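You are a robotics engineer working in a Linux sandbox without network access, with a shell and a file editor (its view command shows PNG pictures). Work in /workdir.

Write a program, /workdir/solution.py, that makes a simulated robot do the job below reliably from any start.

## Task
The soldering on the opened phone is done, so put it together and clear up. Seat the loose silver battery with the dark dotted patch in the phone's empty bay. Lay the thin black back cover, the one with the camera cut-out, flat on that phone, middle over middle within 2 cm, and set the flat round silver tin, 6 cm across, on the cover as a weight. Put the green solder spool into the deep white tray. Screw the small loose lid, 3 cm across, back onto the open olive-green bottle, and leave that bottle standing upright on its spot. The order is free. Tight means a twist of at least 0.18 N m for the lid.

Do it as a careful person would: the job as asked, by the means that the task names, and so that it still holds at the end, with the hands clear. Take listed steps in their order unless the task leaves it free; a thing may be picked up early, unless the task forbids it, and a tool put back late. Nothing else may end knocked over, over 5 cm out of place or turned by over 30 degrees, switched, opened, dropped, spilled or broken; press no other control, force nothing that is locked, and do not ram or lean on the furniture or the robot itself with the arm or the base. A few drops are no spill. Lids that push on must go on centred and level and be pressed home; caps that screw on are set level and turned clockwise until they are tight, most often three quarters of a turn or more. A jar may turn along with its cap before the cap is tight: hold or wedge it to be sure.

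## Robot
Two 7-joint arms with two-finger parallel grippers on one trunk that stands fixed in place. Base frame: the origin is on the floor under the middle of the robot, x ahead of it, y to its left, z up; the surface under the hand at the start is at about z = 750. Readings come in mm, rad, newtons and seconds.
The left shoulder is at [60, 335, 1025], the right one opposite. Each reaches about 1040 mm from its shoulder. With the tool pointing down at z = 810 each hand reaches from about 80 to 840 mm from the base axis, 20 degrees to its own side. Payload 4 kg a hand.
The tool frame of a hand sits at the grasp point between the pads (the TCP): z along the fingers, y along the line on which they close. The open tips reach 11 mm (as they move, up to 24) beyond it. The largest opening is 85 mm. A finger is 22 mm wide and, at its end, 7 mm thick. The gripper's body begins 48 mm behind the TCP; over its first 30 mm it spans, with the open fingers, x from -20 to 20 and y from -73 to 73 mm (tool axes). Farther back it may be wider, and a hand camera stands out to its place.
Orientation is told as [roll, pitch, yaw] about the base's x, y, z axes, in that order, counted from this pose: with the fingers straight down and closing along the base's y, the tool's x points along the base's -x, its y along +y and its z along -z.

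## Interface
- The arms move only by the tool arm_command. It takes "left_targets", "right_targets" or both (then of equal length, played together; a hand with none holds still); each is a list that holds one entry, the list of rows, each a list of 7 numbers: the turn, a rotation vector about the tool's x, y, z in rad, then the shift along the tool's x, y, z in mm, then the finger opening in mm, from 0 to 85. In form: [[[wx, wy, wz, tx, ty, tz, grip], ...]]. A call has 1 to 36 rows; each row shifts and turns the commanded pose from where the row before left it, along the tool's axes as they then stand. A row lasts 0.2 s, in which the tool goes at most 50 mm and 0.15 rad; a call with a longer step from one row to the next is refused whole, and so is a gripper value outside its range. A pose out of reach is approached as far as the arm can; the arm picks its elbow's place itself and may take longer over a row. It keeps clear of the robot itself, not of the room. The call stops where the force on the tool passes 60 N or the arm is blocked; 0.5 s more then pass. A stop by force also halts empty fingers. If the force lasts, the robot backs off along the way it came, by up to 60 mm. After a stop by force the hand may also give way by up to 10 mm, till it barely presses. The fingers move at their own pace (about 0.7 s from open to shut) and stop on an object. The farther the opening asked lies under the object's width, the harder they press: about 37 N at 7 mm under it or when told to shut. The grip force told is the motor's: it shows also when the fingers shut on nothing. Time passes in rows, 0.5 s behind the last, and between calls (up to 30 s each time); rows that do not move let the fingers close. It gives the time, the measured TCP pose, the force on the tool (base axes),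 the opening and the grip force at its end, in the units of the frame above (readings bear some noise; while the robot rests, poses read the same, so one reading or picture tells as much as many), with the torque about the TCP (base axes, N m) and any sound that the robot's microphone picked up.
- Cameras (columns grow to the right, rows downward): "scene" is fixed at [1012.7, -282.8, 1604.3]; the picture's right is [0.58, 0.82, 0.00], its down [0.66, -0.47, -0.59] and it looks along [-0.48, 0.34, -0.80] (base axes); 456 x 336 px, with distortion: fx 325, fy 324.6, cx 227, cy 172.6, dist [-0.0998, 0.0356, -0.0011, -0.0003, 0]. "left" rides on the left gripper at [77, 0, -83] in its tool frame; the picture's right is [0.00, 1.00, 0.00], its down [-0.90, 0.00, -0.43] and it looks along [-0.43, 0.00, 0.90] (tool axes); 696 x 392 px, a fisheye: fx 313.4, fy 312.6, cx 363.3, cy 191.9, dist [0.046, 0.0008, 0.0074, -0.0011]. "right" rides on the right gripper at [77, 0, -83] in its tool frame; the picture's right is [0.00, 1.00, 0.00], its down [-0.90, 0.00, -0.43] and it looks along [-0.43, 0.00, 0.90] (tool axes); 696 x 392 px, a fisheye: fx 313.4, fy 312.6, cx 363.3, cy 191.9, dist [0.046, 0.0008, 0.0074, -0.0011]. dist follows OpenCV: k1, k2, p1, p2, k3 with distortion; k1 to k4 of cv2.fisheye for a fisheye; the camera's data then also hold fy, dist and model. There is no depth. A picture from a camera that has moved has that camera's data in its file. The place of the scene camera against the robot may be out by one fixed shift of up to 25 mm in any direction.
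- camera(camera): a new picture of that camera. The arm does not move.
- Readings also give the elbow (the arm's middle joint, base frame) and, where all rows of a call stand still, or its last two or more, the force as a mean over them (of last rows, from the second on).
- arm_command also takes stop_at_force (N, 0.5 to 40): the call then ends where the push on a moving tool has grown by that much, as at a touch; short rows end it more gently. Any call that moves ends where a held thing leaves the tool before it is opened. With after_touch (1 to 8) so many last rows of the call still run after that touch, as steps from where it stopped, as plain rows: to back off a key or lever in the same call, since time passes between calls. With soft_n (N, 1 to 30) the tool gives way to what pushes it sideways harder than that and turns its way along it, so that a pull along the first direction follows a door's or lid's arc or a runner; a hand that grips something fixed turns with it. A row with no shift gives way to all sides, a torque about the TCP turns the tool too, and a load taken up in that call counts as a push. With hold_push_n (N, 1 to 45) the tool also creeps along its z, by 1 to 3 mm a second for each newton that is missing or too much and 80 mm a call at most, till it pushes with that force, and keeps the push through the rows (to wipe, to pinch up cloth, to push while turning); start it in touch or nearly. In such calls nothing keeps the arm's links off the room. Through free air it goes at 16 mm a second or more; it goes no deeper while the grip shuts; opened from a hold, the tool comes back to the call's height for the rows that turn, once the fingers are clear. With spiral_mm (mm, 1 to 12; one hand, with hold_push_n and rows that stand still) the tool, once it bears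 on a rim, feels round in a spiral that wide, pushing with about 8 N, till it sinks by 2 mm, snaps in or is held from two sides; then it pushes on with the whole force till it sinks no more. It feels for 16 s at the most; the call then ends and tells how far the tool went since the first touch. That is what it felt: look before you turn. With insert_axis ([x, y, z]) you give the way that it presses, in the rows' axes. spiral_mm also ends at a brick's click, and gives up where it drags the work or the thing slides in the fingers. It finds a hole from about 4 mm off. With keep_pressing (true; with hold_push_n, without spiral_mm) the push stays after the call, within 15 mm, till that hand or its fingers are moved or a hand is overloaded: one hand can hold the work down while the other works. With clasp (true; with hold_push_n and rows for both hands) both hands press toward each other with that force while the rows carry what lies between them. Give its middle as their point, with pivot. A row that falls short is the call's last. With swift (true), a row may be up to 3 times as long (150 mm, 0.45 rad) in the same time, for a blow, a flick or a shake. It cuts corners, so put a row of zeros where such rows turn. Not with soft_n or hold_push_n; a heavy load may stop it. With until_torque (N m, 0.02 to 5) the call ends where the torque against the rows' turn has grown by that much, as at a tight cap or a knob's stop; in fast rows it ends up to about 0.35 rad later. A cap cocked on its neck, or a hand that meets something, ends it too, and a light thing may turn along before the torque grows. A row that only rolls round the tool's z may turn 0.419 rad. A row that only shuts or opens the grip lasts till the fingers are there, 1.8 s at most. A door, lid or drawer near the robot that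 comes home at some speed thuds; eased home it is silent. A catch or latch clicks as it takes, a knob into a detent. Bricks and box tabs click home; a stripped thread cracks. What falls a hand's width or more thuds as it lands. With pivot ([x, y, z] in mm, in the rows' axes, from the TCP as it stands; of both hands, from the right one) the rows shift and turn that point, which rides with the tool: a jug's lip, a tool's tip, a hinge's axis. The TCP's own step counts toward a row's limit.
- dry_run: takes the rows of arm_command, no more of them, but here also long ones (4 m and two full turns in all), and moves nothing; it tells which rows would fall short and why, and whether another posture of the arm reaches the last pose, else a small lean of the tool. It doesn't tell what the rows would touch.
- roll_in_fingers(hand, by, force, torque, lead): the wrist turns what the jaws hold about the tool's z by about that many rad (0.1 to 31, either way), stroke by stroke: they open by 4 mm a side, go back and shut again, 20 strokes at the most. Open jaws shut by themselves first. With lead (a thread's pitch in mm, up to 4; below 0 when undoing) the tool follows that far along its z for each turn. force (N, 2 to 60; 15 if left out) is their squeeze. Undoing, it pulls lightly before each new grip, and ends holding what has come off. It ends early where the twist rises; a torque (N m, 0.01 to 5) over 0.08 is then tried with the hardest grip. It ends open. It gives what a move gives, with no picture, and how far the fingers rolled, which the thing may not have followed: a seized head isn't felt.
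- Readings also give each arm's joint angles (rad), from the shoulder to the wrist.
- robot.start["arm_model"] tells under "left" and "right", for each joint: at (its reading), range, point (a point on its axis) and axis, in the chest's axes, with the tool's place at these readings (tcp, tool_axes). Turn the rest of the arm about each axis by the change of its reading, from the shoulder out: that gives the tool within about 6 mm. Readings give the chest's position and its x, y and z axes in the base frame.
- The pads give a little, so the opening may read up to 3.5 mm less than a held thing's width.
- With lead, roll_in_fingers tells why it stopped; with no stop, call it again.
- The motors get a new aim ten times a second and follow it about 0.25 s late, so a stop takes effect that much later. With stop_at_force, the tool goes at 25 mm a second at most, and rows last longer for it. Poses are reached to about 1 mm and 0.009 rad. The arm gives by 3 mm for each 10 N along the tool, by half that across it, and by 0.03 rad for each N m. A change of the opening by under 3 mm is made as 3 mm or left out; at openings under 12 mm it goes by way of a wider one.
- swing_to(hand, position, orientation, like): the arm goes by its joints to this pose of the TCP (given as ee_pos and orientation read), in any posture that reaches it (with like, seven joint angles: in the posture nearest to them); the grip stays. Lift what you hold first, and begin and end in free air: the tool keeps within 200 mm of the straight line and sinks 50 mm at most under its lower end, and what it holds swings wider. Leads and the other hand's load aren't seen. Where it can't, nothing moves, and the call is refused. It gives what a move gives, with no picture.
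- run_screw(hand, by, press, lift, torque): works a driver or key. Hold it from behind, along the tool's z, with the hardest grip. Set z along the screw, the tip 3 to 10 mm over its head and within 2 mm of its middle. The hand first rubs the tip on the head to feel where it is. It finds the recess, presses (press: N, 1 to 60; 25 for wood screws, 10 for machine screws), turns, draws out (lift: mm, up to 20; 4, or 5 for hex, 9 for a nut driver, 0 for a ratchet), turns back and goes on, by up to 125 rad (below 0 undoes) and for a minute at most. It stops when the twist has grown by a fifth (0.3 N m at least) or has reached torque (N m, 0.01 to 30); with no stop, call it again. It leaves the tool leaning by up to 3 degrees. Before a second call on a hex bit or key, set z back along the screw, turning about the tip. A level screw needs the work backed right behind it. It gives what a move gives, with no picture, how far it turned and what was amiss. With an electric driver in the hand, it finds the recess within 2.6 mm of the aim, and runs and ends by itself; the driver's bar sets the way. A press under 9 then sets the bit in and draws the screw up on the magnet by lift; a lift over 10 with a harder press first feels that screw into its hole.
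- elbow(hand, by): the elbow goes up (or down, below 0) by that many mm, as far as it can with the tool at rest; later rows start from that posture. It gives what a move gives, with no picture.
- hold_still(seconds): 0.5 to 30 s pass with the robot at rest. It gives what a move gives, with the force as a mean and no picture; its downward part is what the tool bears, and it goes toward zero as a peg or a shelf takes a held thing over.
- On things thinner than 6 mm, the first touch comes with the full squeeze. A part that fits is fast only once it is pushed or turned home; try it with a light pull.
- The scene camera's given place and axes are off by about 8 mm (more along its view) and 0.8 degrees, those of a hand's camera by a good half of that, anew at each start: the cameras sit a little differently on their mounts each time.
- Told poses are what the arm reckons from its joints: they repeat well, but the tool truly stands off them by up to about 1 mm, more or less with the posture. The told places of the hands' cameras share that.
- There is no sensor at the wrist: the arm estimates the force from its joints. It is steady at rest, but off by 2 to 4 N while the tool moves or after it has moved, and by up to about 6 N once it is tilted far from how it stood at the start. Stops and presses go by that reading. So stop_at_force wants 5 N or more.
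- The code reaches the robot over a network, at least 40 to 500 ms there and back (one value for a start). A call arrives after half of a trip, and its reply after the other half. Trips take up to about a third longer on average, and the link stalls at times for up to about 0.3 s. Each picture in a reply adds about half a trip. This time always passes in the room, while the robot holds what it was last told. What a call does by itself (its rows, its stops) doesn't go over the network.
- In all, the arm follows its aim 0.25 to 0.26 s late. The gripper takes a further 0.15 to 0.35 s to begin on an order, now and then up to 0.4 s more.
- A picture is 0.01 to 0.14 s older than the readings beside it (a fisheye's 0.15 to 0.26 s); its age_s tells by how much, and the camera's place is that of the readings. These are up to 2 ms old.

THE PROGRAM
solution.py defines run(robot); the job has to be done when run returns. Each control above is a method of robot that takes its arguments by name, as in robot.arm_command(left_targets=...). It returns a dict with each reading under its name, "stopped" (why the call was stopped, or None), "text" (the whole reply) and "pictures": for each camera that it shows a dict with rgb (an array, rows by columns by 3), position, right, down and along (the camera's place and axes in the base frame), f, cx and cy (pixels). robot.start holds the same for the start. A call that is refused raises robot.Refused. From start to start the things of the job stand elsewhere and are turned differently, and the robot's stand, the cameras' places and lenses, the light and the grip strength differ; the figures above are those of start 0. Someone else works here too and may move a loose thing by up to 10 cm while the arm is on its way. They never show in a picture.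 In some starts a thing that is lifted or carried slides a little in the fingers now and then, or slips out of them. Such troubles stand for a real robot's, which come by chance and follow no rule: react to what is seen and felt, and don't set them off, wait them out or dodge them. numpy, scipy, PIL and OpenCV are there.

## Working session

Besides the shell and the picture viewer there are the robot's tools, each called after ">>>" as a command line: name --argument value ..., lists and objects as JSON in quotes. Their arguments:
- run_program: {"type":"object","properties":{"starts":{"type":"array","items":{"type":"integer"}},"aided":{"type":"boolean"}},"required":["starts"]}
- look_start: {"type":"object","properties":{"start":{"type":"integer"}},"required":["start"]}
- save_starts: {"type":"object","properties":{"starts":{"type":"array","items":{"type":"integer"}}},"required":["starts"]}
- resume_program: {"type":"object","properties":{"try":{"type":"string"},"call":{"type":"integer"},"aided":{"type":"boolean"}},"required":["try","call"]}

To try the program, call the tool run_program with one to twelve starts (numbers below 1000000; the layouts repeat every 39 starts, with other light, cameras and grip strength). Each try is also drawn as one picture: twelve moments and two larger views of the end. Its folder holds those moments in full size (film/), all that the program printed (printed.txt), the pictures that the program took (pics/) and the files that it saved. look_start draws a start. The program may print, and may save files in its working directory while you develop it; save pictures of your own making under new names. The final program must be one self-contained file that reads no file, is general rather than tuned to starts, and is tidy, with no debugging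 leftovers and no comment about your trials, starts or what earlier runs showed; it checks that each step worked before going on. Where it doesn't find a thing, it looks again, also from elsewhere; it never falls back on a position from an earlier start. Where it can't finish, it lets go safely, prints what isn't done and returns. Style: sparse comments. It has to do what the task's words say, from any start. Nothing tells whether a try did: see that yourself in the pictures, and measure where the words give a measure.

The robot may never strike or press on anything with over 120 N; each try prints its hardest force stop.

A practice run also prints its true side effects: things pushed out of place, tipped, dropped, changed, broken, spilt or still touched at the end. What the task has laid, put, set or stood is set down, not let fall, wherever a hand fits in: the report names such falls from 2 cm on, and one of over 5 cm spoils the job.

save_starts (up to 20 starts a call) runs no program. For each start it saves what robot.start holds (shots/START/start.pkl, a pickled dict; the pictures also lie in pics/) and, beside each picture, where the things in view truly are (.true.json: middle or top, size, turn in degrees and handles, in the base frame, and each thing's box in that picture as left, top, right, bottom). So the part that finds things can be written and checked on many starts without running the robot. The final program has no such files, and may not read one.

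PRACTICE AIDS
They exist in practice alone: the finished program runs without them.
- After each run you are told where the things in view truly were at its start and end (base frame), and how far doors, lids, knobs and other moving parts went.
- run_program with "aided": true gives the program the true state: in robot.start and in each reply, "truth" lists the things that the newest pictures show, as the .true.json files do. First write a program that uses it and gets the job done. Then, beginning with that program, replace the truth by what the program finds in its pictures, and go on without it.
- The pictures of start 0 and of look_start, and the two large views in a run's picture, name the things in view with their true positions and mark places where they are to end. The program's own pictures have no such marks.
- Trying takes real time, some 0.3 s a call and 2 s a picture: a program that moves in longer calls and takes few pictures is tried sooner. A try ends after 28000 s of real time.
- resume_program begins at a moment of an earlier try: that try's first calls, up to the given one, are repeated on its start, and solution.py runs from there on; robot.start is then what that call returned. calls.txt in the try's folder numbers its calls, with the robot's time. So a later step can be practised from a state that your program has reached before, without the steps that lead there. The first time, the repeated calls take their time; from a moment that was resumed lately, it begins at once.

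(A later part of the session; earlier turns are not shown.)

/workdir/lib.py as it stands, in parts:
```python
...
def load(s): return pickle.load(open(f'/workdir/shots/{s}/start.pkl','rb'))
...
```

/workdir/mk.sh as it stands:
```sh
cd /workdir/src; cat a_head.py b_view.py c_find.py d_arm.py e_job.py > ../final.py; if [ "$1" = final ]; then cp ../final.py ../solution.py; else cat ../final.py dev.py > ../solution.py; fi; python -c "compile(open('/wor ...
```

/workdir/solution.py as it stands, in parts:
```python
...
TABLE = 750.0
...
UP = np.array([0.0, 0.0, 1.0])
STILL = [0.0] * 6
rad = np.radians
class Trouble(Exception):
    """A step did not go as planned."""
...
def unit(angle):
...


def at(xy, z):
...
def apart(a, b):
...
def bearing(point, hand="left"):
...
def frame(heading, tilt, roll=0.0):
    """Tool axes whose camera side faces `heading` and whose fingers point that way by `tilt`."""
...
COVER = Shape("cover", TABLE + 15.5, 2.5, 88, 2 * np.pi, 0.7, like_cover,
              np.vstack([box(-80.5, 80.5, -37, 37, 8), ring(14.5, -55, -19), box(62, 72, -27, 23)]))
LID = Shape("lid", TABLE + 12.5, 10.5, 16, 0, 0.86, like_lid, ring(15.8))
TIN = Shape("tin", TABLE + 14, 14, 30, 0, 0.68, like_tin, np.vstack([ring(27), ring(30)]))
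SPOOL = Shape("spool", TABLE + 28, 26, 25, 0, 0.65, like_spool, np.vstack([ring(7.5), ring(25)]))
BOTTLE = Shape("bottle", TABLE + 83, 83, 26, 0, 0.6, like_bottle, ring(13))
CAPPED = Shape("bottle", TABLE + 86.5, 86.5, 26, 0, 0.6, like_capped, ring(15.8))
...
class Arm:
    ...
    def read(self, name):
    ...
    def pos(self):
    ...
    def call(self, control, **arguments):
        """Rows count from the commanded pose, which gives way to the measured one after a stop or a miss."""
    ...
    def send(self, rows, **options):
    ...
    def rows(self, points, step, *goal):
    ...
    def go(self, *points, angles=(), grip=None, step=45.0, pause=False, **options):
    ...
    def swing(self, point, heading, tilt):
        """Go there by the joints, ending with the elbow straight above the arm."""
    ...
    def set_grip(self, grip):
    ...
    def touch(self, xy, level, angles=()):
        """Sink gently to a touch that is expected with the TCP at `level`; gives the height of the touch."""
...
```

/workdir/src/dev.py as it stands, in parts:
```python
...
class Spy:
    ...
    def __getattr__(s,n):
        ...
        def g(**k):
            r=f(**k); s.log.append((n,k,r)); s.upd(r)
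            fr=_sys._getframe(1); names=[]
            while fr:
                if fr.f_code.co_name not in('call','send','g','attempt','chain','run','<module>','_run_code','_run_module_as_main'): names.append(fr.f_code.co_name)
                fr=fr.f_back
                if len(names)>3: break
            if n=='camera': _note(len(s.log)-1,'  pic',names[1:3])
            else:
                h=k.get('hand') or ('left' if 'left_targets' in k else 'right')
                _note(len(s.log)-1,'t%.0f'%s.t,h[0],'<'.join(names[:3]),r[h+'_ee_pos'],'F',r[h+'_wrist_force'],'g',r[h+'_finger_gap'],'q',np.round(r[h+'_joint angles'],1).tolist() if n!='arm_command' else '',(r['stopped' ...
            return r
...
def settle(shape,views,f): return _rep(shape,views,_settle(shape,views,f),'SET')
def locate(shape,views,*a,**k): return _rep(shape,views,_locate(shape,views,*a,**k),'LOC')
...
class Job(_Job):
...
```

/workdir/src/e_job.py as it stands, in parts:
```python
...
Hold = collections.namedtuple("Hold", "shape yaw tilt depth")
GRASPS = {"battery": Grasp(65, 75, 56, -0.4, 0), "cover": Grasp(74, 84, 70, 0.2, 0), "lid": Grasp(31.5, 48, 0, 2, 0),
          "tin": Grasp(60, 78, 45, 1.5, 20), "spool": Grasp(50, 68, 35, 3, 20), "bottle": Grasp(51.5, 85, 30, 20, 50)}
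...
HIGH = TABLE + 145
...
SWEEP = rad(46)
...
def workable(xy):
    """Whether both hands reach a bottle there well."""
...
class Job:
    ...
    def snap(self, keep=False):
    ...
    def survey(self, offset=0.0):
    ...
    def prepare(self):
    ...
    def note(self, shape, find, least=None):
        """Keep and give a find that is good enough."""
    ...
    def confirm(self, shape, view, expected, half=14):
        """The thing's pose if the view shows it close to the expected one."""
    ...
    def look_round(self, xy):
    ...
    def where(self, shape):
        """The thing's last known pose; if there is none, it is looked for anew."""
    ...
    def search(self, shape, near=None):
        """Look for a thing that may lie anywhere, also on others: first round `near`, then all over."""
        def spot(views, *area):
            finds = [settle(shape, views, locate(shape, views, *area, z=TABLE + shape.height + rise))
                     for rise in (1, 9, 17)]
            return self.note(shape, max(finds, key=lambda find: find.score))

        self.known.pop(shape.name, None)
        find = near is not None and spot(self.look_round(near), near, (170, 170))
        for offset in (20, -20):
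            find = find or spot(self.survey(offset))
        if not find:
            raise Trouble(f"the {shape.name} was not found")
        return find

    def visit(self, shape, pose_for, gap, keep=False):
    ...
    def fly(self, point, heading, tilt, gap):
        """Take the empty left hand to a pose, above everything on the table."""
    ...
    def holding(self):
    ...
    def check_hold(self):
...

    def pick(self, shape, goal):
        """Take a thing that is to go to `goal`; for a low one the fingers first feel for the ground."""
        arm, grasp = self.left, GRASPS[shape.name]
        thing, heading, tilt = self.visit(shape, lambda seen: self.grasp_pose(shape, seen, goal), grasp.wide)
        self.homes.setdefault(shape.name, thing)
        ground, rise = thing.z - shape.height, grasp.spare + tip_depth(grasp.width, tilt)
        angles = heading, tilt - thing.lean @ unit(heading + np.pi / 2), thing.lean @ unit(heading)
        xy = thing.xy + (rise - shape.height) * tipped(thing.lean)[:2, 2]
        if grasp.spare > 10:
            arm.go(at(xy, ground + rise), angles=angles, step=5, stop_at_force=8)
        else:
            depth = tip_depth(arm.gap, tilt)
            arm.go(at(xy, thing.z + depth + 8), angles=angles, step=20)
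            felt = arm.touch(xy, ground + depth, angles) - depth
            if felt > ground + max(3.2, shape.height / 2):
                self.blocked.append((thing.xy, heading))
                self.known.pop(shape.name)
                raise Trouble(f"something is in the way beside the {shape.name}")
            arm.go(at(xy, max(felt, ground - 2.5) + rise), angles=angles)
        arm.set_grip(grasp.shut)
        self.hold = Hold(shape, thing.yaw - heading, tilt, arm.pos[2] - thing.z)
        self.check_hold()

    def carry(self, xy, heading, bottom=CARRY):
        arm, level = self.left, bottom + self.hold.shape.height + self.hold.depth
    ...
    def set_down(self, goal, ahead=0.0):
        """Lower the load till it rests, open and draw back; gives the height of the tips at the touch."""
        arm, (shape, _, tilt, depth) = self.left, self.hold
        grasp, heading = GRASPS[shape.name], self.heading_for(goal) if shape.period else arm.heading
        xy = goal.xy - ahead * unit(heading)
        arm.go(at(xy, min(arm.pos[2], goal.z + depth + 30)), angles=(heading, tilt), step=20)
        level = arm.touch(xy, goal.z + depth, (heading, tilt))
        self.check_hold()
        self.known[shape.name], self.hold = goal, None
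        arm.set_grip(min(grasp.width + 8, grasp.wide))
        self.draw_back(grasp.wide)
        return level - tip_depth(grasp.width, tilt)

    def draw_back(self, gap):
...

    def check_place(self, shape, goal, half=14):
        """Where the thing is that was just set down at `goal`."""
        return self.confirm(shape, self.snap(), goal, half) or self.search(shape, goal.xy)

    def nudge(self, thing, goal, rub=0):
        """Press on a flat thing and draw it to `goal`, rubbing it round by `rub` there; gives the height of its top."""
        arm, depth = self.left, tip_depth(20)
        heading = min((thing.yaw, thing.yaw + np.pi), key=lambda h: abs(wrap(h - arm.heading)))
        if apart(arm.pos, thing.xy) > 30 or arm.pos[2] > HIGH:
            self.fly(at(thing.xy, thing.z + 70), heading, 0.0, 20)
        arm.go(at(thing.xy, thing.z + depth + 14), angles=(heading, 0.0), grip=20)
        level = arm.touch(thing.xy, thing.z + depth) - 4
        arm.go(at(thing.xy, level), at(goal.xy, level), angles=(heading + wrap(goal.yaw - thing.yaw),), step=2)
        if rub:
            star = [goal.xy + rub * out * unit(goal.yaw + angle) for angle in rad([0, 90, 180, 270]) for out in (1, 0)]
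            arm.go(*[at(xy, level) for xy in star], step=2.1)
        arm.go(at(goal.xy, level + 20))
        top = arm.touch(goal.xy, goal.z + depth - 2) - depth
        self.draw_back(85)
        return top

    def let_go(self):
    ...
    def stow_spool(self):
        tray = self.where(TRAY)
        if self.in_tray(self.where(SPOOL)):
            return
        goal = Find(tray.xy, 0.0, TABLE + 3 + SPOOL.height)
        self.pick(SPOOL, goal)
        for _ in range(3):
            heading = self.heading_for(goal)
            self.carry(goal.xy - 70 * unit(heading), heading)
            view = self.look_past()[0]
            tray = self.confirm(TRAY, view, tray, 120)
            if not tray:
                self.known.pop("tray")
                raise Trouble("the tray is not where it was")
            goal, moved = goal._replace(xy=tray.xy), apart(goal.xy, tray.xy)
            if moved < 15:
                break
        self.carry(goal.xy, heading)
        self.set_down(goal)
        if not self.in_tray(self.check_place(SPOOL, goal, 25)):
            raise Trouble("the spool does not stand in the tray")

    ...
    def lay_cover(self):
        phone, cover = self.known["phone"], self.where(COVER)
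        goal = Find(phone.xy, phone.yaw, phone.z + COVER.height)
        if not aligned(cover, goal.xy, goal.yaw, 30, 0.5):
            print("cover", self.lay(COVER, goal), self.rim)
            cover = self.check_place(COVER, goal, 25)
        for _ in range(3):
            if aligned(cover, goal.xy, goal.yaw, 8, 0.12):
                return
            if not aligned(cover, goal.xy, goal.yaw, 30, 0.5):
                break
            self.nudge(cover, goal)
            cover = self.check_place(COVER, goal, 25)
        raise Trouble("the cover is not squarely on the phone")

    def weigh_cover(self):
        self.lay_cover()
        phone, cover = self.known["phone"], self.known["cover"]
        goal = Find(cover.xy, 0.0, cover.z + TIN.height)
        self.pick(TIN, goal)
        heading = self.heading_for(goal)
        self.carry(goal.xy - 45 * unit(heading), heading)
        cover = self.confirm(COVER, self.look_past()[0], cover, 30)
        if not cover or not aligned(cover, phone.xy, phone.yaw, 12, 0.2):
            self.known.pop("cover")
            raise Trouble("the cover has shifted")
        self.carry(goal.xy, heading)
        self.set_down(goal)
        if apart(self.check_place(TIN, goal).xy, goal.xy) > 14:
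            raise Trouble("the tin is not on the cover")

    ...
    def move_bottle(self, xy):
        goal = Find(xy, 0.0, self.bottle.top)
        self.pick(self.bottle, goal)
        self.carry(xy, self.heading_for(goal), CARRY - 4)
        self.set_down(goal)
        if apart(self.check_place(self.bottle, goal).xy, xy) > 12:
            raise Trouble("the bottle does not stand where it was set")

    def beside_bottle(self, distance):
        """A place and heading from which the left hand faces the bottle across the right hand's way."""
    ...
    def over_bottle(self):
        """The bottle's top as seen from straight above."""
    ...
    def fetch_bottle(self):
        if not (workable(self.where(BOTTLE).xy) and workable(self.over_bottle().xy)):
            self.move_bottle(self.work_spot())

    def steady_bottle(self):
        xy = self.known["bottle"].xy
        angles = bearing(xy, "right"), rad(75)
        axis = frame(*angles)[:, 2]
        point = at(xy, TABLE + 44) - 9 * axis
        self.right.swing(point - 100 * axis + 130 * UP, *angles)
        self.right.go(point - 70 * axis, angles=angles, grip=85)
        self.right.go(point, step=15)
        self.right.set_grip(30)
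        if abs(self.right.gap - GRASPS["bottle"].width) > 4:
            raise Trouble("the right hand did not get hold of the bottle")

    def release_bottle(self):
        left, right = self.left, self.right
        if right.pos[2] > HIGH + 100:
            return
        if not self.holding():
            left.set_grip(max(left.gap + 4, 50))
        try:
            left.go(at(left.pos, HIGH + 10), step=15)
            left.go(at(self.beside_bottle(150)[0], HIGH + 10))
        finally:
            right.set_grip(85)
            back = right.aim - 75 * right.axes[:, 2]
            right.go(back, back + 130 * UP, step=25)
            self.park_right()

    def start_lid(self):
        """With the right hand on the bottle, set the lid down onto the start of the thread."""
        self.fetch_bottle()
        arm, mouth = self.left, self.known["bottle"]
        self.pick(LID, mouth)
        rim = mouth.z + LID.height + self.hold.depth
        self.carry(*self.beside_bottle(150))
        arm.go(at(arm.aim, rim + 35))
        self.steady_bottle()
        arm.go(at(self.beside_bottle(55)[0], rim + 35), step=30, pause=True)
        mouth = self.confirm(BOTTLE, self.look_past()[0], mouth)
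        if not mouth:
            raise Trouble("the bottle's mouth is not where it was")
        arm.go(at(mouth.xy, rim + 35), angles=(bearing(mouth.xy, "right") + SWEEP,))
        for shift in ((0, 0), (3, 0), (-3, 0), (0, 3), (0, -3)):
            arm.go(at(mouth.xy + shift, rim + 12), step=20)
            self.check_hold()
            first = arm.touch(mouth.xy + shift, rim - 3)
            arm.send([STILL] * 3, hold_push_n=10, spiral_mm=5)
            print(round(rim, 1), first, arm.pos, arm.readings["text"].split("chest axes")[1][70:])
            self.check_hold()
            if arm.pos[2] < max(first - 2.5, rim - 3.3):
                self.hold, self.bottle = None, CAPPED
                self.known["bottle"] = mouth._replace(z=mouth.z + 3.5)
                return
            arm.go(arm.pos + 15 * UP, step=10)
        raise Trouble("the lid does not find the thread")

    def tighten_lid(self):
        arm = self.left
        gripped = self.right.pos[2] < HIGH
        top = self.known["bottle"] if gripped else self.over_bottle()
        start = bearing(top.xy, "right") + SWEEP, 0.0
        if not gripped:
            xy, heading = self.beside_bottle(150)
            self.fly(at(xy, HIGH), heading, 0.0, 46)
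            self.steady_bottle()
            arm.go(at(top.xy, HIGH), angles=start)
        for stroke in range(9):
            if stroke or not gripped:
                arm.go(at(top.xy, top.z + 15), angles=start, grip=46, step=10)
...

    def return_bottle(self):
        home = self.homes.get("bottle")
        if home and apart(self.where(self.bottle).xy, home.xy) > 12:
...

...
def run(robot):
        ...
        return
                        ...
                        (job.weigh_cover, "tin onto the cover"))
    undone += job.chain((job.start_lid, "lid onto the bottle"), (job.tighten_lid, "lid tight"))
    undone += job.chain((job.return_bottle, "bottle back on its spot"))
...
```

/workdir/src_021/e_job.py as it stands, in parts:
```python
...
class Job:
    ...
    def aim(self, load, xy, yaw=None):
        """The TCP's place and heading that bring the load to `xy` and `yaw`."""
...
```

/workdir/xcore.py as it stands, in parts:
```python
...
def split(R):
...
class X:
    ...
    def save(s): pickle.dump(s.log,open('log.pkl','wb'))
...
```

```bash
cd /workdir && python - <<'E'
p='src/e_job.py'; s=open(p).read()
def rep(a,b):
    global s
    assert s.count(a)==1,(s.count(a),a); s=s.replace(a,b)
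rep('''        def spot(views, *area):
            finds = [settle(shape, views, locate(shape, views, *area, z=TABLE + shape.height + rise))
                     for rise in (1, 9, 17)]
            return self.note(shape, max(finds, key=lambda find: find.score))

        self.known.pop(shape.name, None)
        find = near is not None and spot(self.look_round(near), near, (170, 170))
        for offset in (20, -20):
            find = find or spot(self.survey(offset))
        if not find:
            raise Trouble(f"the {shape.name} was not found")
        return find
''','''        forms = (BOTTLE, CAPPED) if shape is self.bottle and "lid" in self.homes else (shape,)
        self.known.pop(shape.name, None)
        for offset in (20, -20) if near is None else (None, 20, -20):
            views, area = (self.survey(offset), ()) if offset else (self.look_round(near), (near, (170, 170)))
            finds = [(settle(form, views, locate(form, views, *area, z=TABLE + form.height + rise)), form)
                     for form in forms for rise in (1, 9, 17)]
            find, form = max(finds, key=lambda pair: pair[0].score)
            if not self.note(form, find):
                continue
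            if form is not shape:
                self.bottle = form
                raise Trouble(f"the bottle turns out to be {'open' if form is BOTTLE else 'capped'}")
            return find
        raise Trouble(f"the {shape.name} was not found")
''')
rep('''    def pick(self, shape, goal):''','''    def close_in(self, arm, point, angles):
        """Bring open fingers round the bottle in short, watched steps: it tips easily."""
        top = self.known["bottle"]
        for back in (46, 23, 0):
            seen = self.confirm(self.bottle, self.snap(), top)
            if not seen or apart(seen.xy, top.xy) > 7:
                raise Trouble("the bottle has been moved")
            arm.go(point - back * frame(*angles)[:, 2], angles=angles, step=5, stop_at_force=8)

    def pick(self, shape, goal):''')
rep('''        if grasp.spare > 10:
            arm.go(at(xy, ground + rise), angles=angles, step=5, stop_at_force=8)
''','''        if shape is self.bottle:
            self.close_in(arm, at(xy, ground + rise), angles)
''')
rep('''                self.known.pop(shape.name)
                raise Trouble(f"something''','''                self.draw_back(85)
                self.search(shape, thing.xy)
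                raise Trouble(f"something''')
rep('''        self.homes.setdefault(shape.name, thing)
        ground,''','''        ground,''')
rep('''        self.hold = Hold(shape, thing.yaw - heading, tilt, arm.pos[2] - thing.z)
        self.check_hold()
''','''        self.hold = Hold(shape, thing.yaw - heading, tilt, arm.pos[2] - thing.z)
        self.check_hold()
        self.homes.setdefault(shape.name, thing)
''')
rep("self.known[shape.name], self.hold = goal, None","self.known[shape.name], self.hold = goal._replace(z=level - depth), None")
rep('''    def check_place(self, shape, goal, half=14):
        """Where the thing is that was just set down at `goal`."""
        return self.confirm(shape, self.snap(), goal, half) or self.search(shape, goal.xy)
''','''    def check_place(self, shape, half=14):
        """Where the thing is that the hand has just left."""
        left = self.known[shape.name]
        return self.confirm(shape, self.snap(), left, half) or self.search(shape, left.xy)
''')
rep("self.check_place(SPOOL, goal, 25)","self.check_place(SPOOL, 25)")
s=s.replace("self.check_place(COVER, goal, 25)","self.check_place(COVER, 30)")
rep("self.check_place(TIN, goal)","self.check_place(TIN)")
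rep("self.check_place(self.bottle, goal)","self.check_place(self.bottle)")
rep('''        if not (workable(self.where(BOTTLE).xy) and workable(self.over_bottle().xy)):''','''        if not (workable(self.where(self.bottle).xy) and workable(self.over_bottle().xy)):''')
a=s.index("    def steady_bottle(self):"); b=s.index("    def release_bottle(self):")
s=s[:a]+'''    def steady_bottle(self):
        """Take hold of the bottle with the right hand, while the left one watches; gives the bottle's top."""
        left, right, top = self.left, self.right, self.known["bottle"]
        angles = bearing(top.xy, "right"), rad(75)
        axis = frame(*angles)[:, 2]
        point = at(top.xy, TABLE + 44) - 9 * axis
        right.swing(point - 100 * axis + 130 * UP, *angles)
        right.go(point - 70 * axis, angles=angles, grip=85)
        left.go(at(self.beside_bottle(55)[0], left.aim[2]), step=30, pause=True)
        self.close_in(right, point, angles)
        right.set_grip(30)
        top = self.confirm(self.bottle, self.snap(), top)
        if not top or abs(right.gap - GRASPS["bottle"].width) > 4:
            raise Trouble("the right hand did not get hold of the bottle")
        left.go(at(top.xy, left.aim[2]), angles=(angles[0] + SWEEP,))
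        return top

'''+s[b:]
a=s.index("    def start_lid(self):"); b=s.index("    def return_bottle(self):")
s=s[:a]+'''    def start_lid(self):
        """With the right hand on the bottle, set the lid down onto the start of the thread."""
        arm = self.left
        self.pick(LID, self.known["bottle"])
        self.carry(*self.beside_bottle(150))
        arm.go(at(arm.aim, HIGH))
        mouth = self.steady_bottle()
        rim = mouth.z + LID.height + self.hold.depth
        for shift in ((0, 0), (3, 0), (-3, 0), (0, 3), (0, -3)):
            arm.go(at(mouth.xy + shift, rim + 12), step=20)
            self.check_hold()
            sunk = max(arm.touch(mouth.xy + shift, rim - 3) - 2.5, rim - 3.3)
            for feel in ({}, {"spiral_mm": 5}):
                if not feel or arm.pos[2] > sunk:
                    arm.send([STILL] * 5, hold_push_n=10, **feel)
                    print("lid", round(rim, 1), round(sunk, 1), arm.pos, feel)
            self.check_hold()
            if arm.pos[2] < sunk or arm.send(arm.rows([arm.pos + 14 * UP], 2.0), stop_at_force=10) and self.holding():
                self.hold, self.bottle, self.turned = None, CAPPED, 0.0
                self.known["bottle"] = mouth._replace(z=mouth.z + 3.5)
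                return
        raise Trouble("the lid does not find the thread")

    def close_bottle(self):
        arm = self.left
        self.fetch_bottle()
        if self.bottle is BOTTLE:
            self.start_lid()
        else:
            xy, heading = self.beside_bottle(150)
            self.fly(at(xy, HIGH), heading, 0.0, 46)
            self.steady_bottle()
        top = self.known["bottle"]
        for _ in range(9):
            if arm.gap > 40:
                arm.go(at(top.xy, top.z + 15), angles=(bearing(top.xy, "right") + SWEEP, 0.0), grip=46, step=10)
            stopped = arm.call("roll_in_fingers", hand="left", by=2 * SWEEP, force=20, torque=0.3, lead=3) or ""
            self.turned += arm.readings["fingers rolled"]
            if arm.gap < 25:
                break
            if "torque asked for" in stopped and arm.readings["fingers rolled"] < 0.2:
                print("turned", self.turned)
                self.release_bottle()
                return
        raise Trouble("the lid does not come tight")

'''+s[b:]
rep('''(job.start_lid, "lid onto the bottle"), (job.tighten_lid, "lid tight"))''','''(job.close_bottle, "lid tight on the bottle"))''')
open(p,'w').write(s)
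p='src/dev.py'; s=open(p).read()
s=s.replace("r.get('strokes',''))","r.get('strokes',''),*['SOUND '+str(b) for a,b in r.items() if 'sound' in a or 'heard' in a or 'micro' in a])")
open(p,'w').write(s)
E
sh mk.sh; python - <<'E'
import pickle,glob
K=set()
for f in glob.glob('/workdir/runs/02[14]_*/log.pkl'):
    for n,k,r in pickle.load(open(f,'rb')): K|={a for a in r if not a.startswith(('left_','right_'))}
print(K)
E
cat > src/exp.py <<'E'

def _real_run(robot):
    job = Job(robot); job.prepare(); job.fetch_bottle(); arm=job.left
    tilt=rad({0:5,1:9,2:14,3:-7,5:20}[int(__import__('os').getcwd().split('start')[-1]) if 'start' in __import__('os').getcwd() else {417.6:0}.get(robot.start['left_ee_pos'][0],1+int(robot.start['left_ee_pos'][0]*10)%3)])
    job.pick(LID, job.known["bottle"]); job.carry(*job.beside_bottle(150)); arm.go(at(arm.aim, HIGH))
    mouth = job.steady_bottle(); rim = mouth.z + LID.height + job.hold.depth
    xy=mouth.xy-unit(arm.heading)*np.sin(tilt)*24
    def tr(tag): print(tag,np.degrees(tilt).round(),arm.pos,arm.read('wrist_force'),arm.gap,arm.readings['stopped'] and arm.readings['stopped'][-40:],arm.readings.get('fingers rolled'),[(t['centre'],t['tilt']) for t in arm.readings['truth'] if t['name'] in('lid','flux bottle') and t['centre'][0]<900])
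    arm.go(at(xy,rim+14),angles=(arm.heading,tilt)); tr('above %.1f'%rim)
    arm.touch(xy,rim-3); tr('touch')
    arm.send([STILL]*5,hold_push_n=10); tr('push')
    if arm.pos[2]>rim-3.3: arm.send([STILL]*5,hold_push_n=10,spiral_mm=5); tr('spiral')
    for i in range(5):
        if i: arm.go(at(mouth.xy, mouth.z + 18.5), angles=(bearing(mouth.xy, "right") + SWEEP, 0.0), grip=46, step=10)
        arm.call("roll_in_fingers", hand="left", by=2 * SWEEP, force=20, torque=0.3, lead=3); tr('roll')
E
cat src/exp.py >> solution.py
```

```text
1142 ../final.py
{'strokes', 't', 'stopped in row 7 (left hand)', 'stopped in row 15 (left hand)', "right joints allow a turn about the tool's z of", 'the left tool went since the first touch', 'stopped in row 5 (left hand)', 'heard', 'stopped in row 4 (left hand)', 'chest position', 'pictures', 'left hand out of reach, approached as far as the arm can', 'stopped in row 14 (left hand)', 'chest axes', 'stopped in row 3 (left hand)', 'truth', 'fingers rolled', 'taken', 'stopped in row 10 (left hand)', 'arm_model', 'stopped in row 9 (left hand)', 'stopped', 'stopped in row 16 (left hand)', 'stopped in row 8 (left hand)', 'text', "left joints allow a turn about the tool's z of", 'stopped in row 12 (left hand)', 'stopped in row 6 (left hand)', 'stopped in row 11 (left hand)', 'stopped in row 13 (left hand)'}
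```

>>> run_program --starts '[0,1,2,3]' --aided true

```text
start 0: the program ran to its end; ended at 207 s after 79 calls; force stops 0; side effects: flux bottle was pushed out of place; flux bottle is still touched; picture: runs/025_start0/film.png
truly, at the start (base frame, mm): phone battery middle [564.0, 221.0, 754.0], turned -90.0 degrees; phone battery bay top [374.0, -55.0, 755.0], turned -90.0 degrees; back cover middle [500.0, 53.0, 765.0], turned -85.0 degrees; opened phone middle [374.0, -37.0, 756.0], turned -90.0 degrees; alcohol pad tin middle [870.0, 209.0, 757.0], turned -20.0 degrees; solder spool middle [480.0, 192.0, 765.0], turned -114.0 degrees; white tray top [679.0, -183.0, 753.0], turned -90.0 degrees; flux bottle middle [701.0, -1.0, 791.0], turned -90.0 degrees; lamp head middle [421.0, -280.0, 1115.0], turned to -0.0 degrees (shut 0.0, open 50.0); crumpled tissue middle [504.0, -122.0, 763.0]; opening pick middle [451.0, -104.0, 753.0], turned -123.0 degrees; gooseneck lamp middle [461.0, -331.0, 947.0], turned -90.0 degrees; silicone repair mat middle [457.0, -77.0, 753.0], turned -90.0 degrees; tweezers middle [420.0, -178.0, 755.0], turned -130.0 degrees; tweezers leg middle [428.0, -175.0, 755.0], turned to -0.0 degrees (shut 0.0, open 4.0); precision screwdriver middle [409.0, -183.0, 762.0], turned 15.0 degrees
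truly, at the end (base frame, mm): phone battery middle [564.0, 221.0, 754.0], turned -90.0 degrees; phone battery bay top [374.0, -55.0, 755.0], turned -90.0 degrees; back cover middle [500.0, 53.0, 765.0], turned -85.0 degrees; opened phone middle [374.0, -37.0, 756.0], turned -90.0 degrees; alcohol pad tin middle [870.0, 209.0, 757.0], turned -20.0 degrees; solder spool middle [480.0, 192.0, 765.0], turned -114.0 degrees; white tray top [679.0, -183.0, 753.0], turned -90.0 degrees; flux bottle middle [659.0, 212.0, 792.0], turned -74.0 degrees; lid middle [659.0, 212.0, 831.0], turned 135.0 degrees; cleaning sponge middle [750.0, 200.0, 761.0]; board holder middle [565.0, 74.0, 764.0], turned -90.0 degrees; desolder wick reel middle [592.0, 50.0, 765.0], turned -80.0 degrees; toothbrush middle [755.0, 340.0, 758.0], turned -86.0 degrees; holder jaw middle [565.0, 33.0, 767.0], slid to -0.0 (shut 0.0, open 35.0); mouse pad middle [456.0, 265.0, 751.0], turned -90.0 degrees; sim card middle [568.0, -4.0, 753.0], turned -98.0 degrees
truly, parts that move: lamp head turns from 0 (shut) to 50 (open) degrees: -0 at the start, -0 to -0 on the way, -0 at the end; tweezers leg turns from 0 (shut) to 4 (open) degrees: -0 at the start, -0 to -0 on the way, -0 at the end; secondary mouse button turns from 0 (shut) to 2 (open) degrees: -0 at the start, -0 to -0 on the way, -0 at the end; mouse wheel turns from 0 (shut) to 360 (open) degrees: -0 at the start, -0 to -0 on the way, -0 at the end; primary mouse button turns from 0 (shut) to 2 (open) degrees: -0 at the start, -0 to -0 on the way, -0 at the end; holder jaw slides from 0 (shut) to 35 (open) mm: -0 at the start, -0 to -0 on the way, -0 at the end; heating plate switch slides from 0 (shut) to 8 (open) mm: -0 at the start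, -0 to -0 on the way, -0 at the end; heat dial turns from 0 (shut) to 180 (open) degrees: 0 at the start, 0 to 0 on the way, 0 at the end
above 860.3 5.0 [659.4 210.8 873.1] [1.2, 1.0, -0.2] 31.6 None None [([659.0, 213.0, 792.0], 0), ([660.0, 212.0, 853.0], 5)]
touch 5.0 [659.4 210.1 855. ] [2.1, 3.6, 2.0] 31.6 row's line, as far along as the tool got None [([659.0, 212.0, 792.0], 0), ([659.0, 212.0, 835.0], 5)]
push 5.0 [659.6 210.1 854.9] [-0.3, 4.1, 10.5] 31.6 None None [([659.0, 212.0, 792.0], 0), ([660.0, 212.0, 835.0], 5)]
roll 5.0 [659.2 210.  848. ] [1.9, 3.0, 1.1] 47.5 None 1.606 [([659.0, 212.0, 792.0], 1), ([659.0, 212.0, 833.0], 1)]
roll 5.0 [659.3 212.4 851.1] [2.2, 1.4, -0.4] 47.2 None 1.606 [([659.0, 212.0, 792.0], 0), ([659.0, 212.0, 832.0], 0)]
roll 5.0 [659.7 211.6 850. ] [2.0, 4.1, 0.7] 47.2 t the wrist rose to the torque asked for 1.1 [([659.0, 212.0, 792.0], 0), ([659.0, 212.0, 831.0], 0)]
roll 5.0 [658.9 211.9 852.2] [-0.1, 0.6, 2.5] 47.2 t the wrist rose to the torque asked for 0.035 [([660.0, 212.0, 792.0], 0), ([659.0, 212.0, 831.0], 0)]
roll 5.0 [659.5 212.2 852. ] [3.0, 2.3, 0.3] 47.2 t the wrist rose to the torque asked for 0.035 [([659.0, 212.0, 792.0], 0), ([659.0, 212.0, 831.0], 0)]
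t 206.9

start 1: the program ran to its end; ended at 104 s after 58 calls; force stops 0; side effects: flux bottle was pushed out of place; picture: runs/025_start1/film.png
truly, at the start (base frame, mm): phone battery middle [539.0, 216.0, 754.0], turned -82.0 degrees; phone battery bay top [374.0, -55.0, 755.0], turned -90.0 degrees; back cover middle [500.0, 53.0, 765.0], turned -85.0 degrees; opened phone middle [374.0, -37.0, 756.0], turned -90.0 degrees; alcohol pad tin middle [649.0, 206.0, 757.0], turned 101.0 degrees; solder spool middle [431.0, 209.0, 765.0], turned 4.0 degrees; white tray top [679.0, -183.0, 753.0], turned -90.0 degrees; flux bottle middle [843.0, 47.0, 791.0], turned -82.0 degrees; lamp head middle [421.0, -280.0, 1115.0], turned to -0.0 degrees (shut 0.0, open 50.0); gooseneck lamp middle [461.0, -331.0, 947.0], turned -90.0 degrees; crumpled tissue middle [504.0, -122.0, 763.0]; white glue tube middle [553.0, -168.0, 763.0], turned -150.0 degrees; cap of the black glue tube middle [586.0, -109.0, 770.0], turned 26.0 degrees; black glue tube middle [587.0, -169.0, 765.0], turned 26.0 degrees; fan rotor middle [493.0, -258.0, 782.0], turned to 0.0 degrees (shut 0.0, open 360.0); cap of the white glue tube middle [552.0, -228.0, 767.0], turned -150.0 degrees
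truly, at the end (base frame, mm): phone battery middle [539.0, 216.0, 754.0], turned -82.0 degrees; phone battery bay top [374.0, -55.0, 755.0], turned -90.0 degrees; back cover middle [500.0, 53.0, 765.0], turned -85.0 degrees; opened phone middle [374.0, -37.0, 756.0], turned -90.0 degrees; alcohol pad tin middle [649.0, 206.0, 757.0], turned 101.0 degrees; solder spool middle [431.0, 209.0, 765.0], turned 4.0 degrees; white tray top [679.0, -183.0, 753.0], turned -90.0 degrees; flux bottle middle [650.0, 299.0, 791.0], turned -70.0 degrees; mouse pad middle [456.0, 265.0, 751.0], turned -90.0 degrees; cleaning sponge middle [750.0, 200.0, 761.0]; job sheet middle [464.0, 340.0, 752.0], its own corners [[405.0, 405.0, 750.0], [385.0, 302.0, 752.0], [522.0, 274.0, 752.0], [543.0, 377.0, 752.0]], 100% lying open; heating plate switch middle [595.0, 470.0, 773.0], slid to -0.0 (shut 0.0, open 8.0); board holder middle [565.0, 74.0, 764.0], turned -90.0 degrees; desolder wick reel middle [593.0, 50.0, 766.0], turned -80.0 degrees; toothbrush middle [755.0, 340.0, 758.0], turned -86.0 degrees; secondary mouse button middle [405.0, 309.0, 771.0], turned to -0.0 degrees (shut 0.0, open 2.0)
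truly, parts that move: lamp head turns from 0 (shut) to 50 (open) degrees: -0 at the start, -0 to -0 on the way, -0 at the end; fan rotor turns from 0 (shut) to 360 (open) degrees: 0 at the start, 0 to 0 on the way, 0 at the end; mouse wheel turns from 0 (shut) to 360 (open) degrees: -0 at the start, -0 to -0 on the way, -0 at the end; secondary mouse button turns from 0 (shut) to 2 (open) degrees: -0 at the start, -0 to -0 on the way, -0 at the end; primary mouse button turns from 0 (shut) to 2 (open) degrees: -0 at the start, -0 to -0 on the way, -0 at the end; holder jaw slides from 0 (shut) to 35 (open) mm: -0 at the start, -0 to -0 on the way, -0 at the end; heating plate switch slides from 0 (shut) to 8 (open) mm: -0 at the start, -0 to -0 on the way, -0 at the end; heat dial turns from 0 (shut) to 180 (open) degrees: 0 at the start, 0 to 0 on the way, 0 at the end
Traceback (most recent call last):
  File "solution.py", line 1188, in run
    try: _real_run(rb)
         ~~~~~~~~~^^^^
  File "solution.py", line 1198, in _real_run
    mouth = job.steady_bottle(); rim = mouth.z + LID.height + job.hold.depth
  File "solution.py", line 1036, in steady_bottle
    left.go(at(self.beside_bottle(55)[0], left.aim[2]), step=30, pause=True)
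    ~~~~~~~^^^^^^^^^^^^^^^^^^^^^^^^^^^^^^^^^^^^^^^^^^^^^^^^^^^^^^^^^^^^^^^^^
  File "solution.py", line 501, in go
    raise Trouble(f"the {self.hand} arm did not get there ({stopped or 'out of reach'})")
<run_path>.Trouble: the left arm did not get there (stopped in row 6 (left hand): the held thing left the tool; the commanded pose is now the measured one)
t 103.9

start 2: the program ran to its end; ended at 165 s after 58 calls; force stops 0; side effects: flux bottle is still touched; picture: runs/025_start2/film.png
truly, at the start (base frame, mm): phone battery middle [547.0, 253.0, 754.0], turned 176.0 degrees; phone battery bay top [374.0, -5.0, 755.0], turned -90.0 degrees; back cover middle [500.0, 103.0, 765.0], turned -85.0 degrees; opened phone middle [374.0, 13.0, 756.0], turned -90.0 degrees; alcohol pad tin middle [687.0, 53.0, 757.0], turned 158.0 degrees; solder spool middle [447.0, 255.0, 765.0], turned 75.0 degrees; white tray top [778.0, -167.0, 753.0], turned -88.0 degrees; flux bottle middle [690.0, 227.0, 791.0], turned -172.0 degrees; lamp head middle [421.0, -230.0, 1115.0], turned to -0.0 degrees (shut 0.0, open 50.0); gooseneck lamp middle [461.0, -281.0, 947.0], turned -90.0 degrees; mouse wheel middle [404.0, 376.0, 777.0], turned to -0.0 degrees (shut 0.0, open 360.0); secondary mouse button middle [405.0, 359.0, 771.0], turned to -0.0 degrees (shut 0.0, open 2.0); primary mouse button middle [406.0, 393.0, 771.0], turned to -0.0 degrees (shut 0.0, open 2.0); fan rotor middle [493.0, -208.0, 782.0], turned to 0.0 degrees (shut 0.0, open 360.0); mouse pad middle [456.0, 315.0, 751.0], turned -90.0 degrees; lamp switch middle [484.0, -281.0, 800.0], slid to -0.0 (shut 0.0, open 6.0)
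truly, at the end (base frame, mm): phone battery middle [547.0, 253.0, 754.0], turned 176.0 degrees; phone battery bay top [374.0, -5.0, 755.0], turned -90.0 degrees; back cover middle [500.0, 103.0, 765.0], turned -85.0 degrees; opened phone middle [374.0, 13.0, 756.0], turned -90.0 degrees; alcohol pad tin middle [687.0, 53.0, 757.0], turned 158.0 degrees; solder spool middle [447.0, 255.0, 765.0], turned 75.0 degrees; white tray top [778.0, -167.0, 753.0], turned -88.0 degrees; flux bottle middle [689.0, 225.0, 792.0], turned 177.0 degrees; lid middle [689.0, 225.0, 831.0], turned 23.0 degrees; cleaning sponge middle [750.0, 250.0, 761.0]; desolder wick reel middle [593.0, 100.0, 766.0], turned -80.0 degrees; board holder middle [565.0, 124.0, 764.0], turned -90.0 degrees; toothbrush middle [755.0, 390.0, 758.0], turned -86.0 degrees; sim card middle [569.0, 46.0, 753.0], turned -98.0 degrees; rosin pot middle [579.0, 18.0, 758.0], turned -90.0 degrees; mouse pad middle [456.0, 315.0, 751.0], turned -90.0 degrees
truly, parts that move: lamp head turns from 0 (shut) to 50 (open) degrees: -0 at the start, -0 to -0 on the way, -0 at the end; mouse wheel turns from 0 (shut) to 360 (open) degrees: -0 at the start, -0 to -0 on the way, -0 at the end; secondary mouse button turns from 0 (shut) to 2 (open) degrees: -0 at the start, -0 to -0 on the way, -0 at the end; primary mouse button turns from 0 (shut) to 2 (open) degrees: -0 at the start, -0 to -0 on the way, -0 at the end; fan rotor turns from 0 (shut) to 360 (open) degrees: 0 at the start, 0 to 0 on the way, 0 at the end; lamp switch slides from 0 (shut) to 6 (open) mm: -0 at the start, -0 to -0 on the way, -0 at the end; holder jaw slides from 0 (shut) to 35 (open) mm: -0 at the start, -0 to -0 on the way, -0 at the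 end; tweezers leg turns from 0 (shut) to 4 (open) degrees: -0 at the start, -0 to -0 on the way, -0 at the end
above 860.8 14.0 [690.5 222.1 873.4] [-1.6, 0.7, 0.6] 31.2 None None [([691.0, 226.0, 791.0], 0), ([691.0, 225.0, 854.0], 16)]
touch 14.0 [690.2 222.  855.7] [-1.2, 0.6, 1.1] 31.2 row's line, as far along as the tool got None [([691.0, 226.0, 791.0], 0), ([690.0, 225.0, 837.0], 16)]
push 14.0 [691.  222.7 855.6] [-3.3, -0.6, 10.1] 31.2 None None [([691.0, 226.0, 791.0], 0), ([691.0, 225.0, 837.0], 16)]
roll 14.0 [690.9 222.7 848.7] [-0.1, 1.3, 1.2] 47.2 None 1.606 [([691.0, 226.0, 792.0], 0), ([691.0, 226.0, 834.0], 0)]
roll 14.0 [690.5 226.1 850.6] [0.0, 0.4, 0.2] 47.6 None 1.606 [([691.0, 226.0, 792.0], 0), ([691.0, 226.0, 833.0], 0)]
roll 14.0 [690.7 226.7 851. ] [0.4, 0.0, 1.0] 47.2 None 1.606 [([691.0, 226.0, 792.0], 0), ([691.0, 226.0, 832.0], 0)]
roll 14.0 [690.8 225.4 850.7] [-0.3, 0.1, 1.2] 47.2 t the wrist rose to the torque asked for 1.117 [([689.0, 225.0, 792.0], 0), ([689.0, 225.0, 831.0], 0)]
roll 14.0 [689.7 226.8 852.3] [-0.2, 0.7, 0.8] 47.2 t the wrist rose to the torque asked for 0.035 [([689.0, 225.0, 792.0], 0), ([689.0, 225.0, 831.0], 0)]
t 164.7

start 3: the program ran to its end; ended at 183 s after 79 calls; force stops 0; side effects: flux bottle was pushed out of place; flux bottle is still touched; picture: runs/025_start3/film.png
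truly, at the start (base frame, mm): phone battery middle [600.0, 230.0, 754.0], turned -90.0 degrees; phone battery bay top [424.0, -55.0, 755.0], turned -90.0 degrees; back cover middle [550.0, 53.0, 765.0], turned -85.0 degrees; opened phone middle [424.0, -37.0, 756.0], turned -90.0 degrees; alcohol pad tin middle [807.0, 124.0, 757.0], turned -71.0 degrees; solder spool middle [489.0, 213.0, 765.0], turned -89.0 degrees; white tray top [771.0, -150.0, 753.0], turned -105.0 degrees; flux bottle middle [876.0, 247.0, 791.0], turned -40.0 degrees; lamp head middle [471.0, -280.0, 1115.0], turned to -0.0 degrees (shut 0.0, open 50.0); secondary mouse button middle [455.0, 309.0, 771.0], turned to -0.0 degrees (shut 0.0, open 2.0); opening pick middle [501.0, -104.0, 753.0], turned -123.0 degrees; primary mouse button middle [456.0, 343.0, 771.0], turned to -0.0 degrees (shut 0.0, open 2.0); crumpled tissue middle [554.0, -122.0, 763.0]; silicone repair mat middle [507.0, -77.0, 753.0], turned -90.0 degrees; tweezers middle [470.0, -178.0, 755.0], turned -130.0 degrees; gooseneck lamp middle [511.0, -331.0, 947.0], turned -90.0 degrees
truly, at the end (base frame, mm): phone battery middle [600.0, 230.0, 754.0], turned -90.0 degrees; phone battery bay top [424.0, -55.0, 755.0], turned -90.0 degrees; back cover middle [550.0, 53.0, 765.0], turned -85.0 degrees; opened phone middle [424.0, -37.0, 756.0], turned -90.0 degrees; alcohol pad tin middle [807.0, 124.0, 757.0], turned -71.0 degrees; solder spool middle [489.0, 213.0, 765.0], turned -89.0 degrees; white tray top [771.0, -150.0, 753.0], turned -105.0 degrees; flux bottle middle [703.0, 226.0, 792.0], turned -43.0 degrees; lid middle [703.0, 226.0, 831.0], turned 65.0 degrees; cleaning sponge middle [800.0, 200.0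, 761.0]; board holder middle [615.0, 74.0, 764.0], turned -90.0 degrees; toothbrush middle [805.0, 340.0, 758.0], turned -86.0 degrees; desolder wick reel middle [643.0, 50.0, 766.0], turned -80.0 degrees; mouse pad middle [506.0, 265.0, 751.0], turned -90.0 degrees; holder jaw middle [615.0, 33.0, 767.0], slid to -0.0 (shut 0.0, open 35.0); job sheet middle [514.0, 340.0, 752.0], its own corners [[455.0, 405.0, 750.0], [435.0, 302.0, 752.0], [572.0, 274.0, 752.0], [593.0, 377.0, 752.0]], 100% lying open
truly, parts that move: lamp head turns from 0 (shut) to 50 (open) degrees: -0 at the start, -0 to -0 on the way, -0 at the end; secondary mouse button turns from 0 (shut) to 2 (open) degrees: -0 at the start, -0 to -0 on the way, -0 at the end; primary mouse button turns from 0 (shut) to 2 (open) degrees: -0 at the start, -0 to -0 on the way, -0 at the end; mouse wheel turns from 0 (shut) to 360 (open) degrees: -0 at the start, -0 to -0 on the way, -0 at the end; holder jaw slides from 0 (shut) to 35 (open) mm: -0 at the start, -0 to -0 on the way, -0 at the end; heating plate switch slides from 0 (shut) to 8 (open) mm: -0 at the start, -0 to -0 on the way, -0 at the end; heat dial turns from 0 (shut) to 180 (open) degrees: 0 at the start, 0 to 0 on the way, 0 at the end; speaker corner screw turns from 0 (shut) to 1080 (open) degrees: 0 at the start, 0 to 0 on the way, 0 at the end
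above 860.6 -7.0 [702.4 228.1 875.1] [0.8, 1.3, -1.3] 31.3 None None [([704.0, 225.0, 792.0], 0), ([703.0, 227.0, 853.0], 7)]
touch -7.0 [702.7 228.4 858.1] [-0.7, 0.9, 1.3] 31.6 row's line, as far along as the tool got None [([703.0, 225.0, 791.0], 0), ([703.0, 227.0, 837.0], 8)]
push -7.0 [702.9 227.3 856.4] [0.2, 1.5, 8.3] 31.6 None None [([703.0, 226.0, 792.0], 1), ([703.0, 226.0, 835.0], 6)]
roll -7.0 [701.4 229.1 850.5] [0.2, 1.2, -2.5] 47.7 None 1.606 [([704.0, 225.0, 792.0], 1), ([704.0, 226.0, 834.0], 1)]
roll -7.0 [703.4 225.1 851.8] [0.0, 0.6, -2.0] 47.7 None 1.606 [([703.0, 226.0, 792.0], 0), ([704.0, 226.0, 833.0], 0)]
roll -7.0 [703.2 225.3 851.1] [1.1, 0.9, -2.0] 47.7 None 1.606 [([703.0, 226.0, 792.0], 0), ([703.0, 226.0, 832.0], 0)]
roll -7.0 [702.7 225.  851.8] [0.1, 1.5, -1.0] 47.7 t the wrist rose to the torque asked for 0.716 [([704.0, 226.0, 792.0], 0), ([704.0, 226.0, 831.0], 0)]
roll -7.0 [702.9 225.3 852.3] [-0.4, 2.4, 0.5] 47.7 t the wrist rose to the torque asked for 0.035 [([703.0, 226.0, 792.0], 0), ([703.0, 226.0, 831.0], 0)]
t 183.3
```

```bash
cd /workdir && tail -12 runs/025_start1/trace.txt | cut -c1-200; echo; python - <<'E'
import pickle,glob
L=pickle.load(open('/workdir/runs/025_start1/log.pkl','rb'))
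for i,(n,k,r) in enumerate(L[-9:]): print(n,[(t['centre'],t['tilt']) for t in r.get('truth',[]) if t['name']=='lid'],r.get('heard'))
for f in sorted(glob.glob('/workdir/runs/02[145]_*/log.pkl')):
    print(f[14:24],[(i,r['heard']) for i,(n,k,r) in enumerate(pickle.load(open(f,'rb'))) if r.get('heard')])
E
python -c "
from PIL import Image
import glob
f=sorted(glob.glob('runs/025_start1/film/*'))[-1]
Image.open(f).resize((1280,800),Image.LANCZOS).save('v/b.png')"
```

```text
48   pic ['visit', 'pick']
     LOC lid 1 0.98 [360.1  99.4] 0.0 z762.5  err [ 0.1 -0.6] 0.0 ztrue [752.0, 763.0] tilt 0 
49 t85 l go<pick<_real_run [359.8, 99.0, 792.0] F [-1.9, -0.9, -0.7] g 48.3 q    
50 t88 l touch<pick<_real_run [359.2, 99.3, 775.5] F [-0.1, 2.0, 0.4] g 48.3 q  stopped in row 10 (left hand): the force on the tool changed by as muc  
51 t89 l go<pick<_real_run [360.2, 99.2, 779.4] F [-1.4, 1.0, -1.4] g 48.3 q    
52 t90 l set_grip<pick<_real_run [360.6, 99.3, 779.5] F [-1.7, 1.2, -0.9] g 31.6 q    
53 t92 l go<carry<_real_run [361.9, 99.3, 821.7] F [-0.4, 0.2, -0.5] g 31.6 q    
54 t95 l go<carry<_real_run [542.3, 399.9, 819.0] F [0.7, 0.4, 0.6] g 31.3 q    
55 t96 l go<_real_run [542.2, 400.1, 892.9] F [-0.7, 2.2, 0.5] g 31.3 q    
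56 t100 r swing<steady_bottle<_real_run [579.2, 221.2, 952.0] F [3.9, -0.9, 0.9] g 30.3 q [0.8, 0.8, -0.0, 1.8, 0.0, -0.8, 0.0]   
57 t102 r go<steady_bottle<_real_run [599.0, 241.7, 814.7] F [2.6, -0.1, 0.6] g 84.7 q    
58 t104 l go<steady_bottle<_real_run [612.0, 335.0, 892.7] F [-1.6, 0.4, 0.2] g 0.0 q  stopped in row 6 (left hand): the held thing left the tool; the comman   SOUND thud

arm_command [([360.0, 100.0, 758.0], 0)] None
arm_command [([360.0, 100.0, 758.0], 0)] None
arm_command [([360.0, 100.0, 758.0], 1)] None
arm_command [([361.0, 100.0, 801.0], 1)] None
arm_command [([542.0, 400.0, 804.0], 2)] None
arm_command [([542.0, 401.0, 878.0], 2)] None
swing_to [([542.0, 401.0, 878.0], 2)] None
arm_command [([542.0, 401.0, 878.0], 2)] None
arm_command [] thud
021_start0 [(120, 'snap')]
021_start1 [(139, 'snap')]
021_start2 []
021_start3 [(326, 'thud')]
024_start0 [(102, 'snap')]
024_start1 [(129, 'snap')]
024_start2 [(110, 'snap')]
024_start3 [(124, 'snap')]
025_start0 []
025_start1 [(58, 'thud')]
025_start2 []
025_start3 []
```

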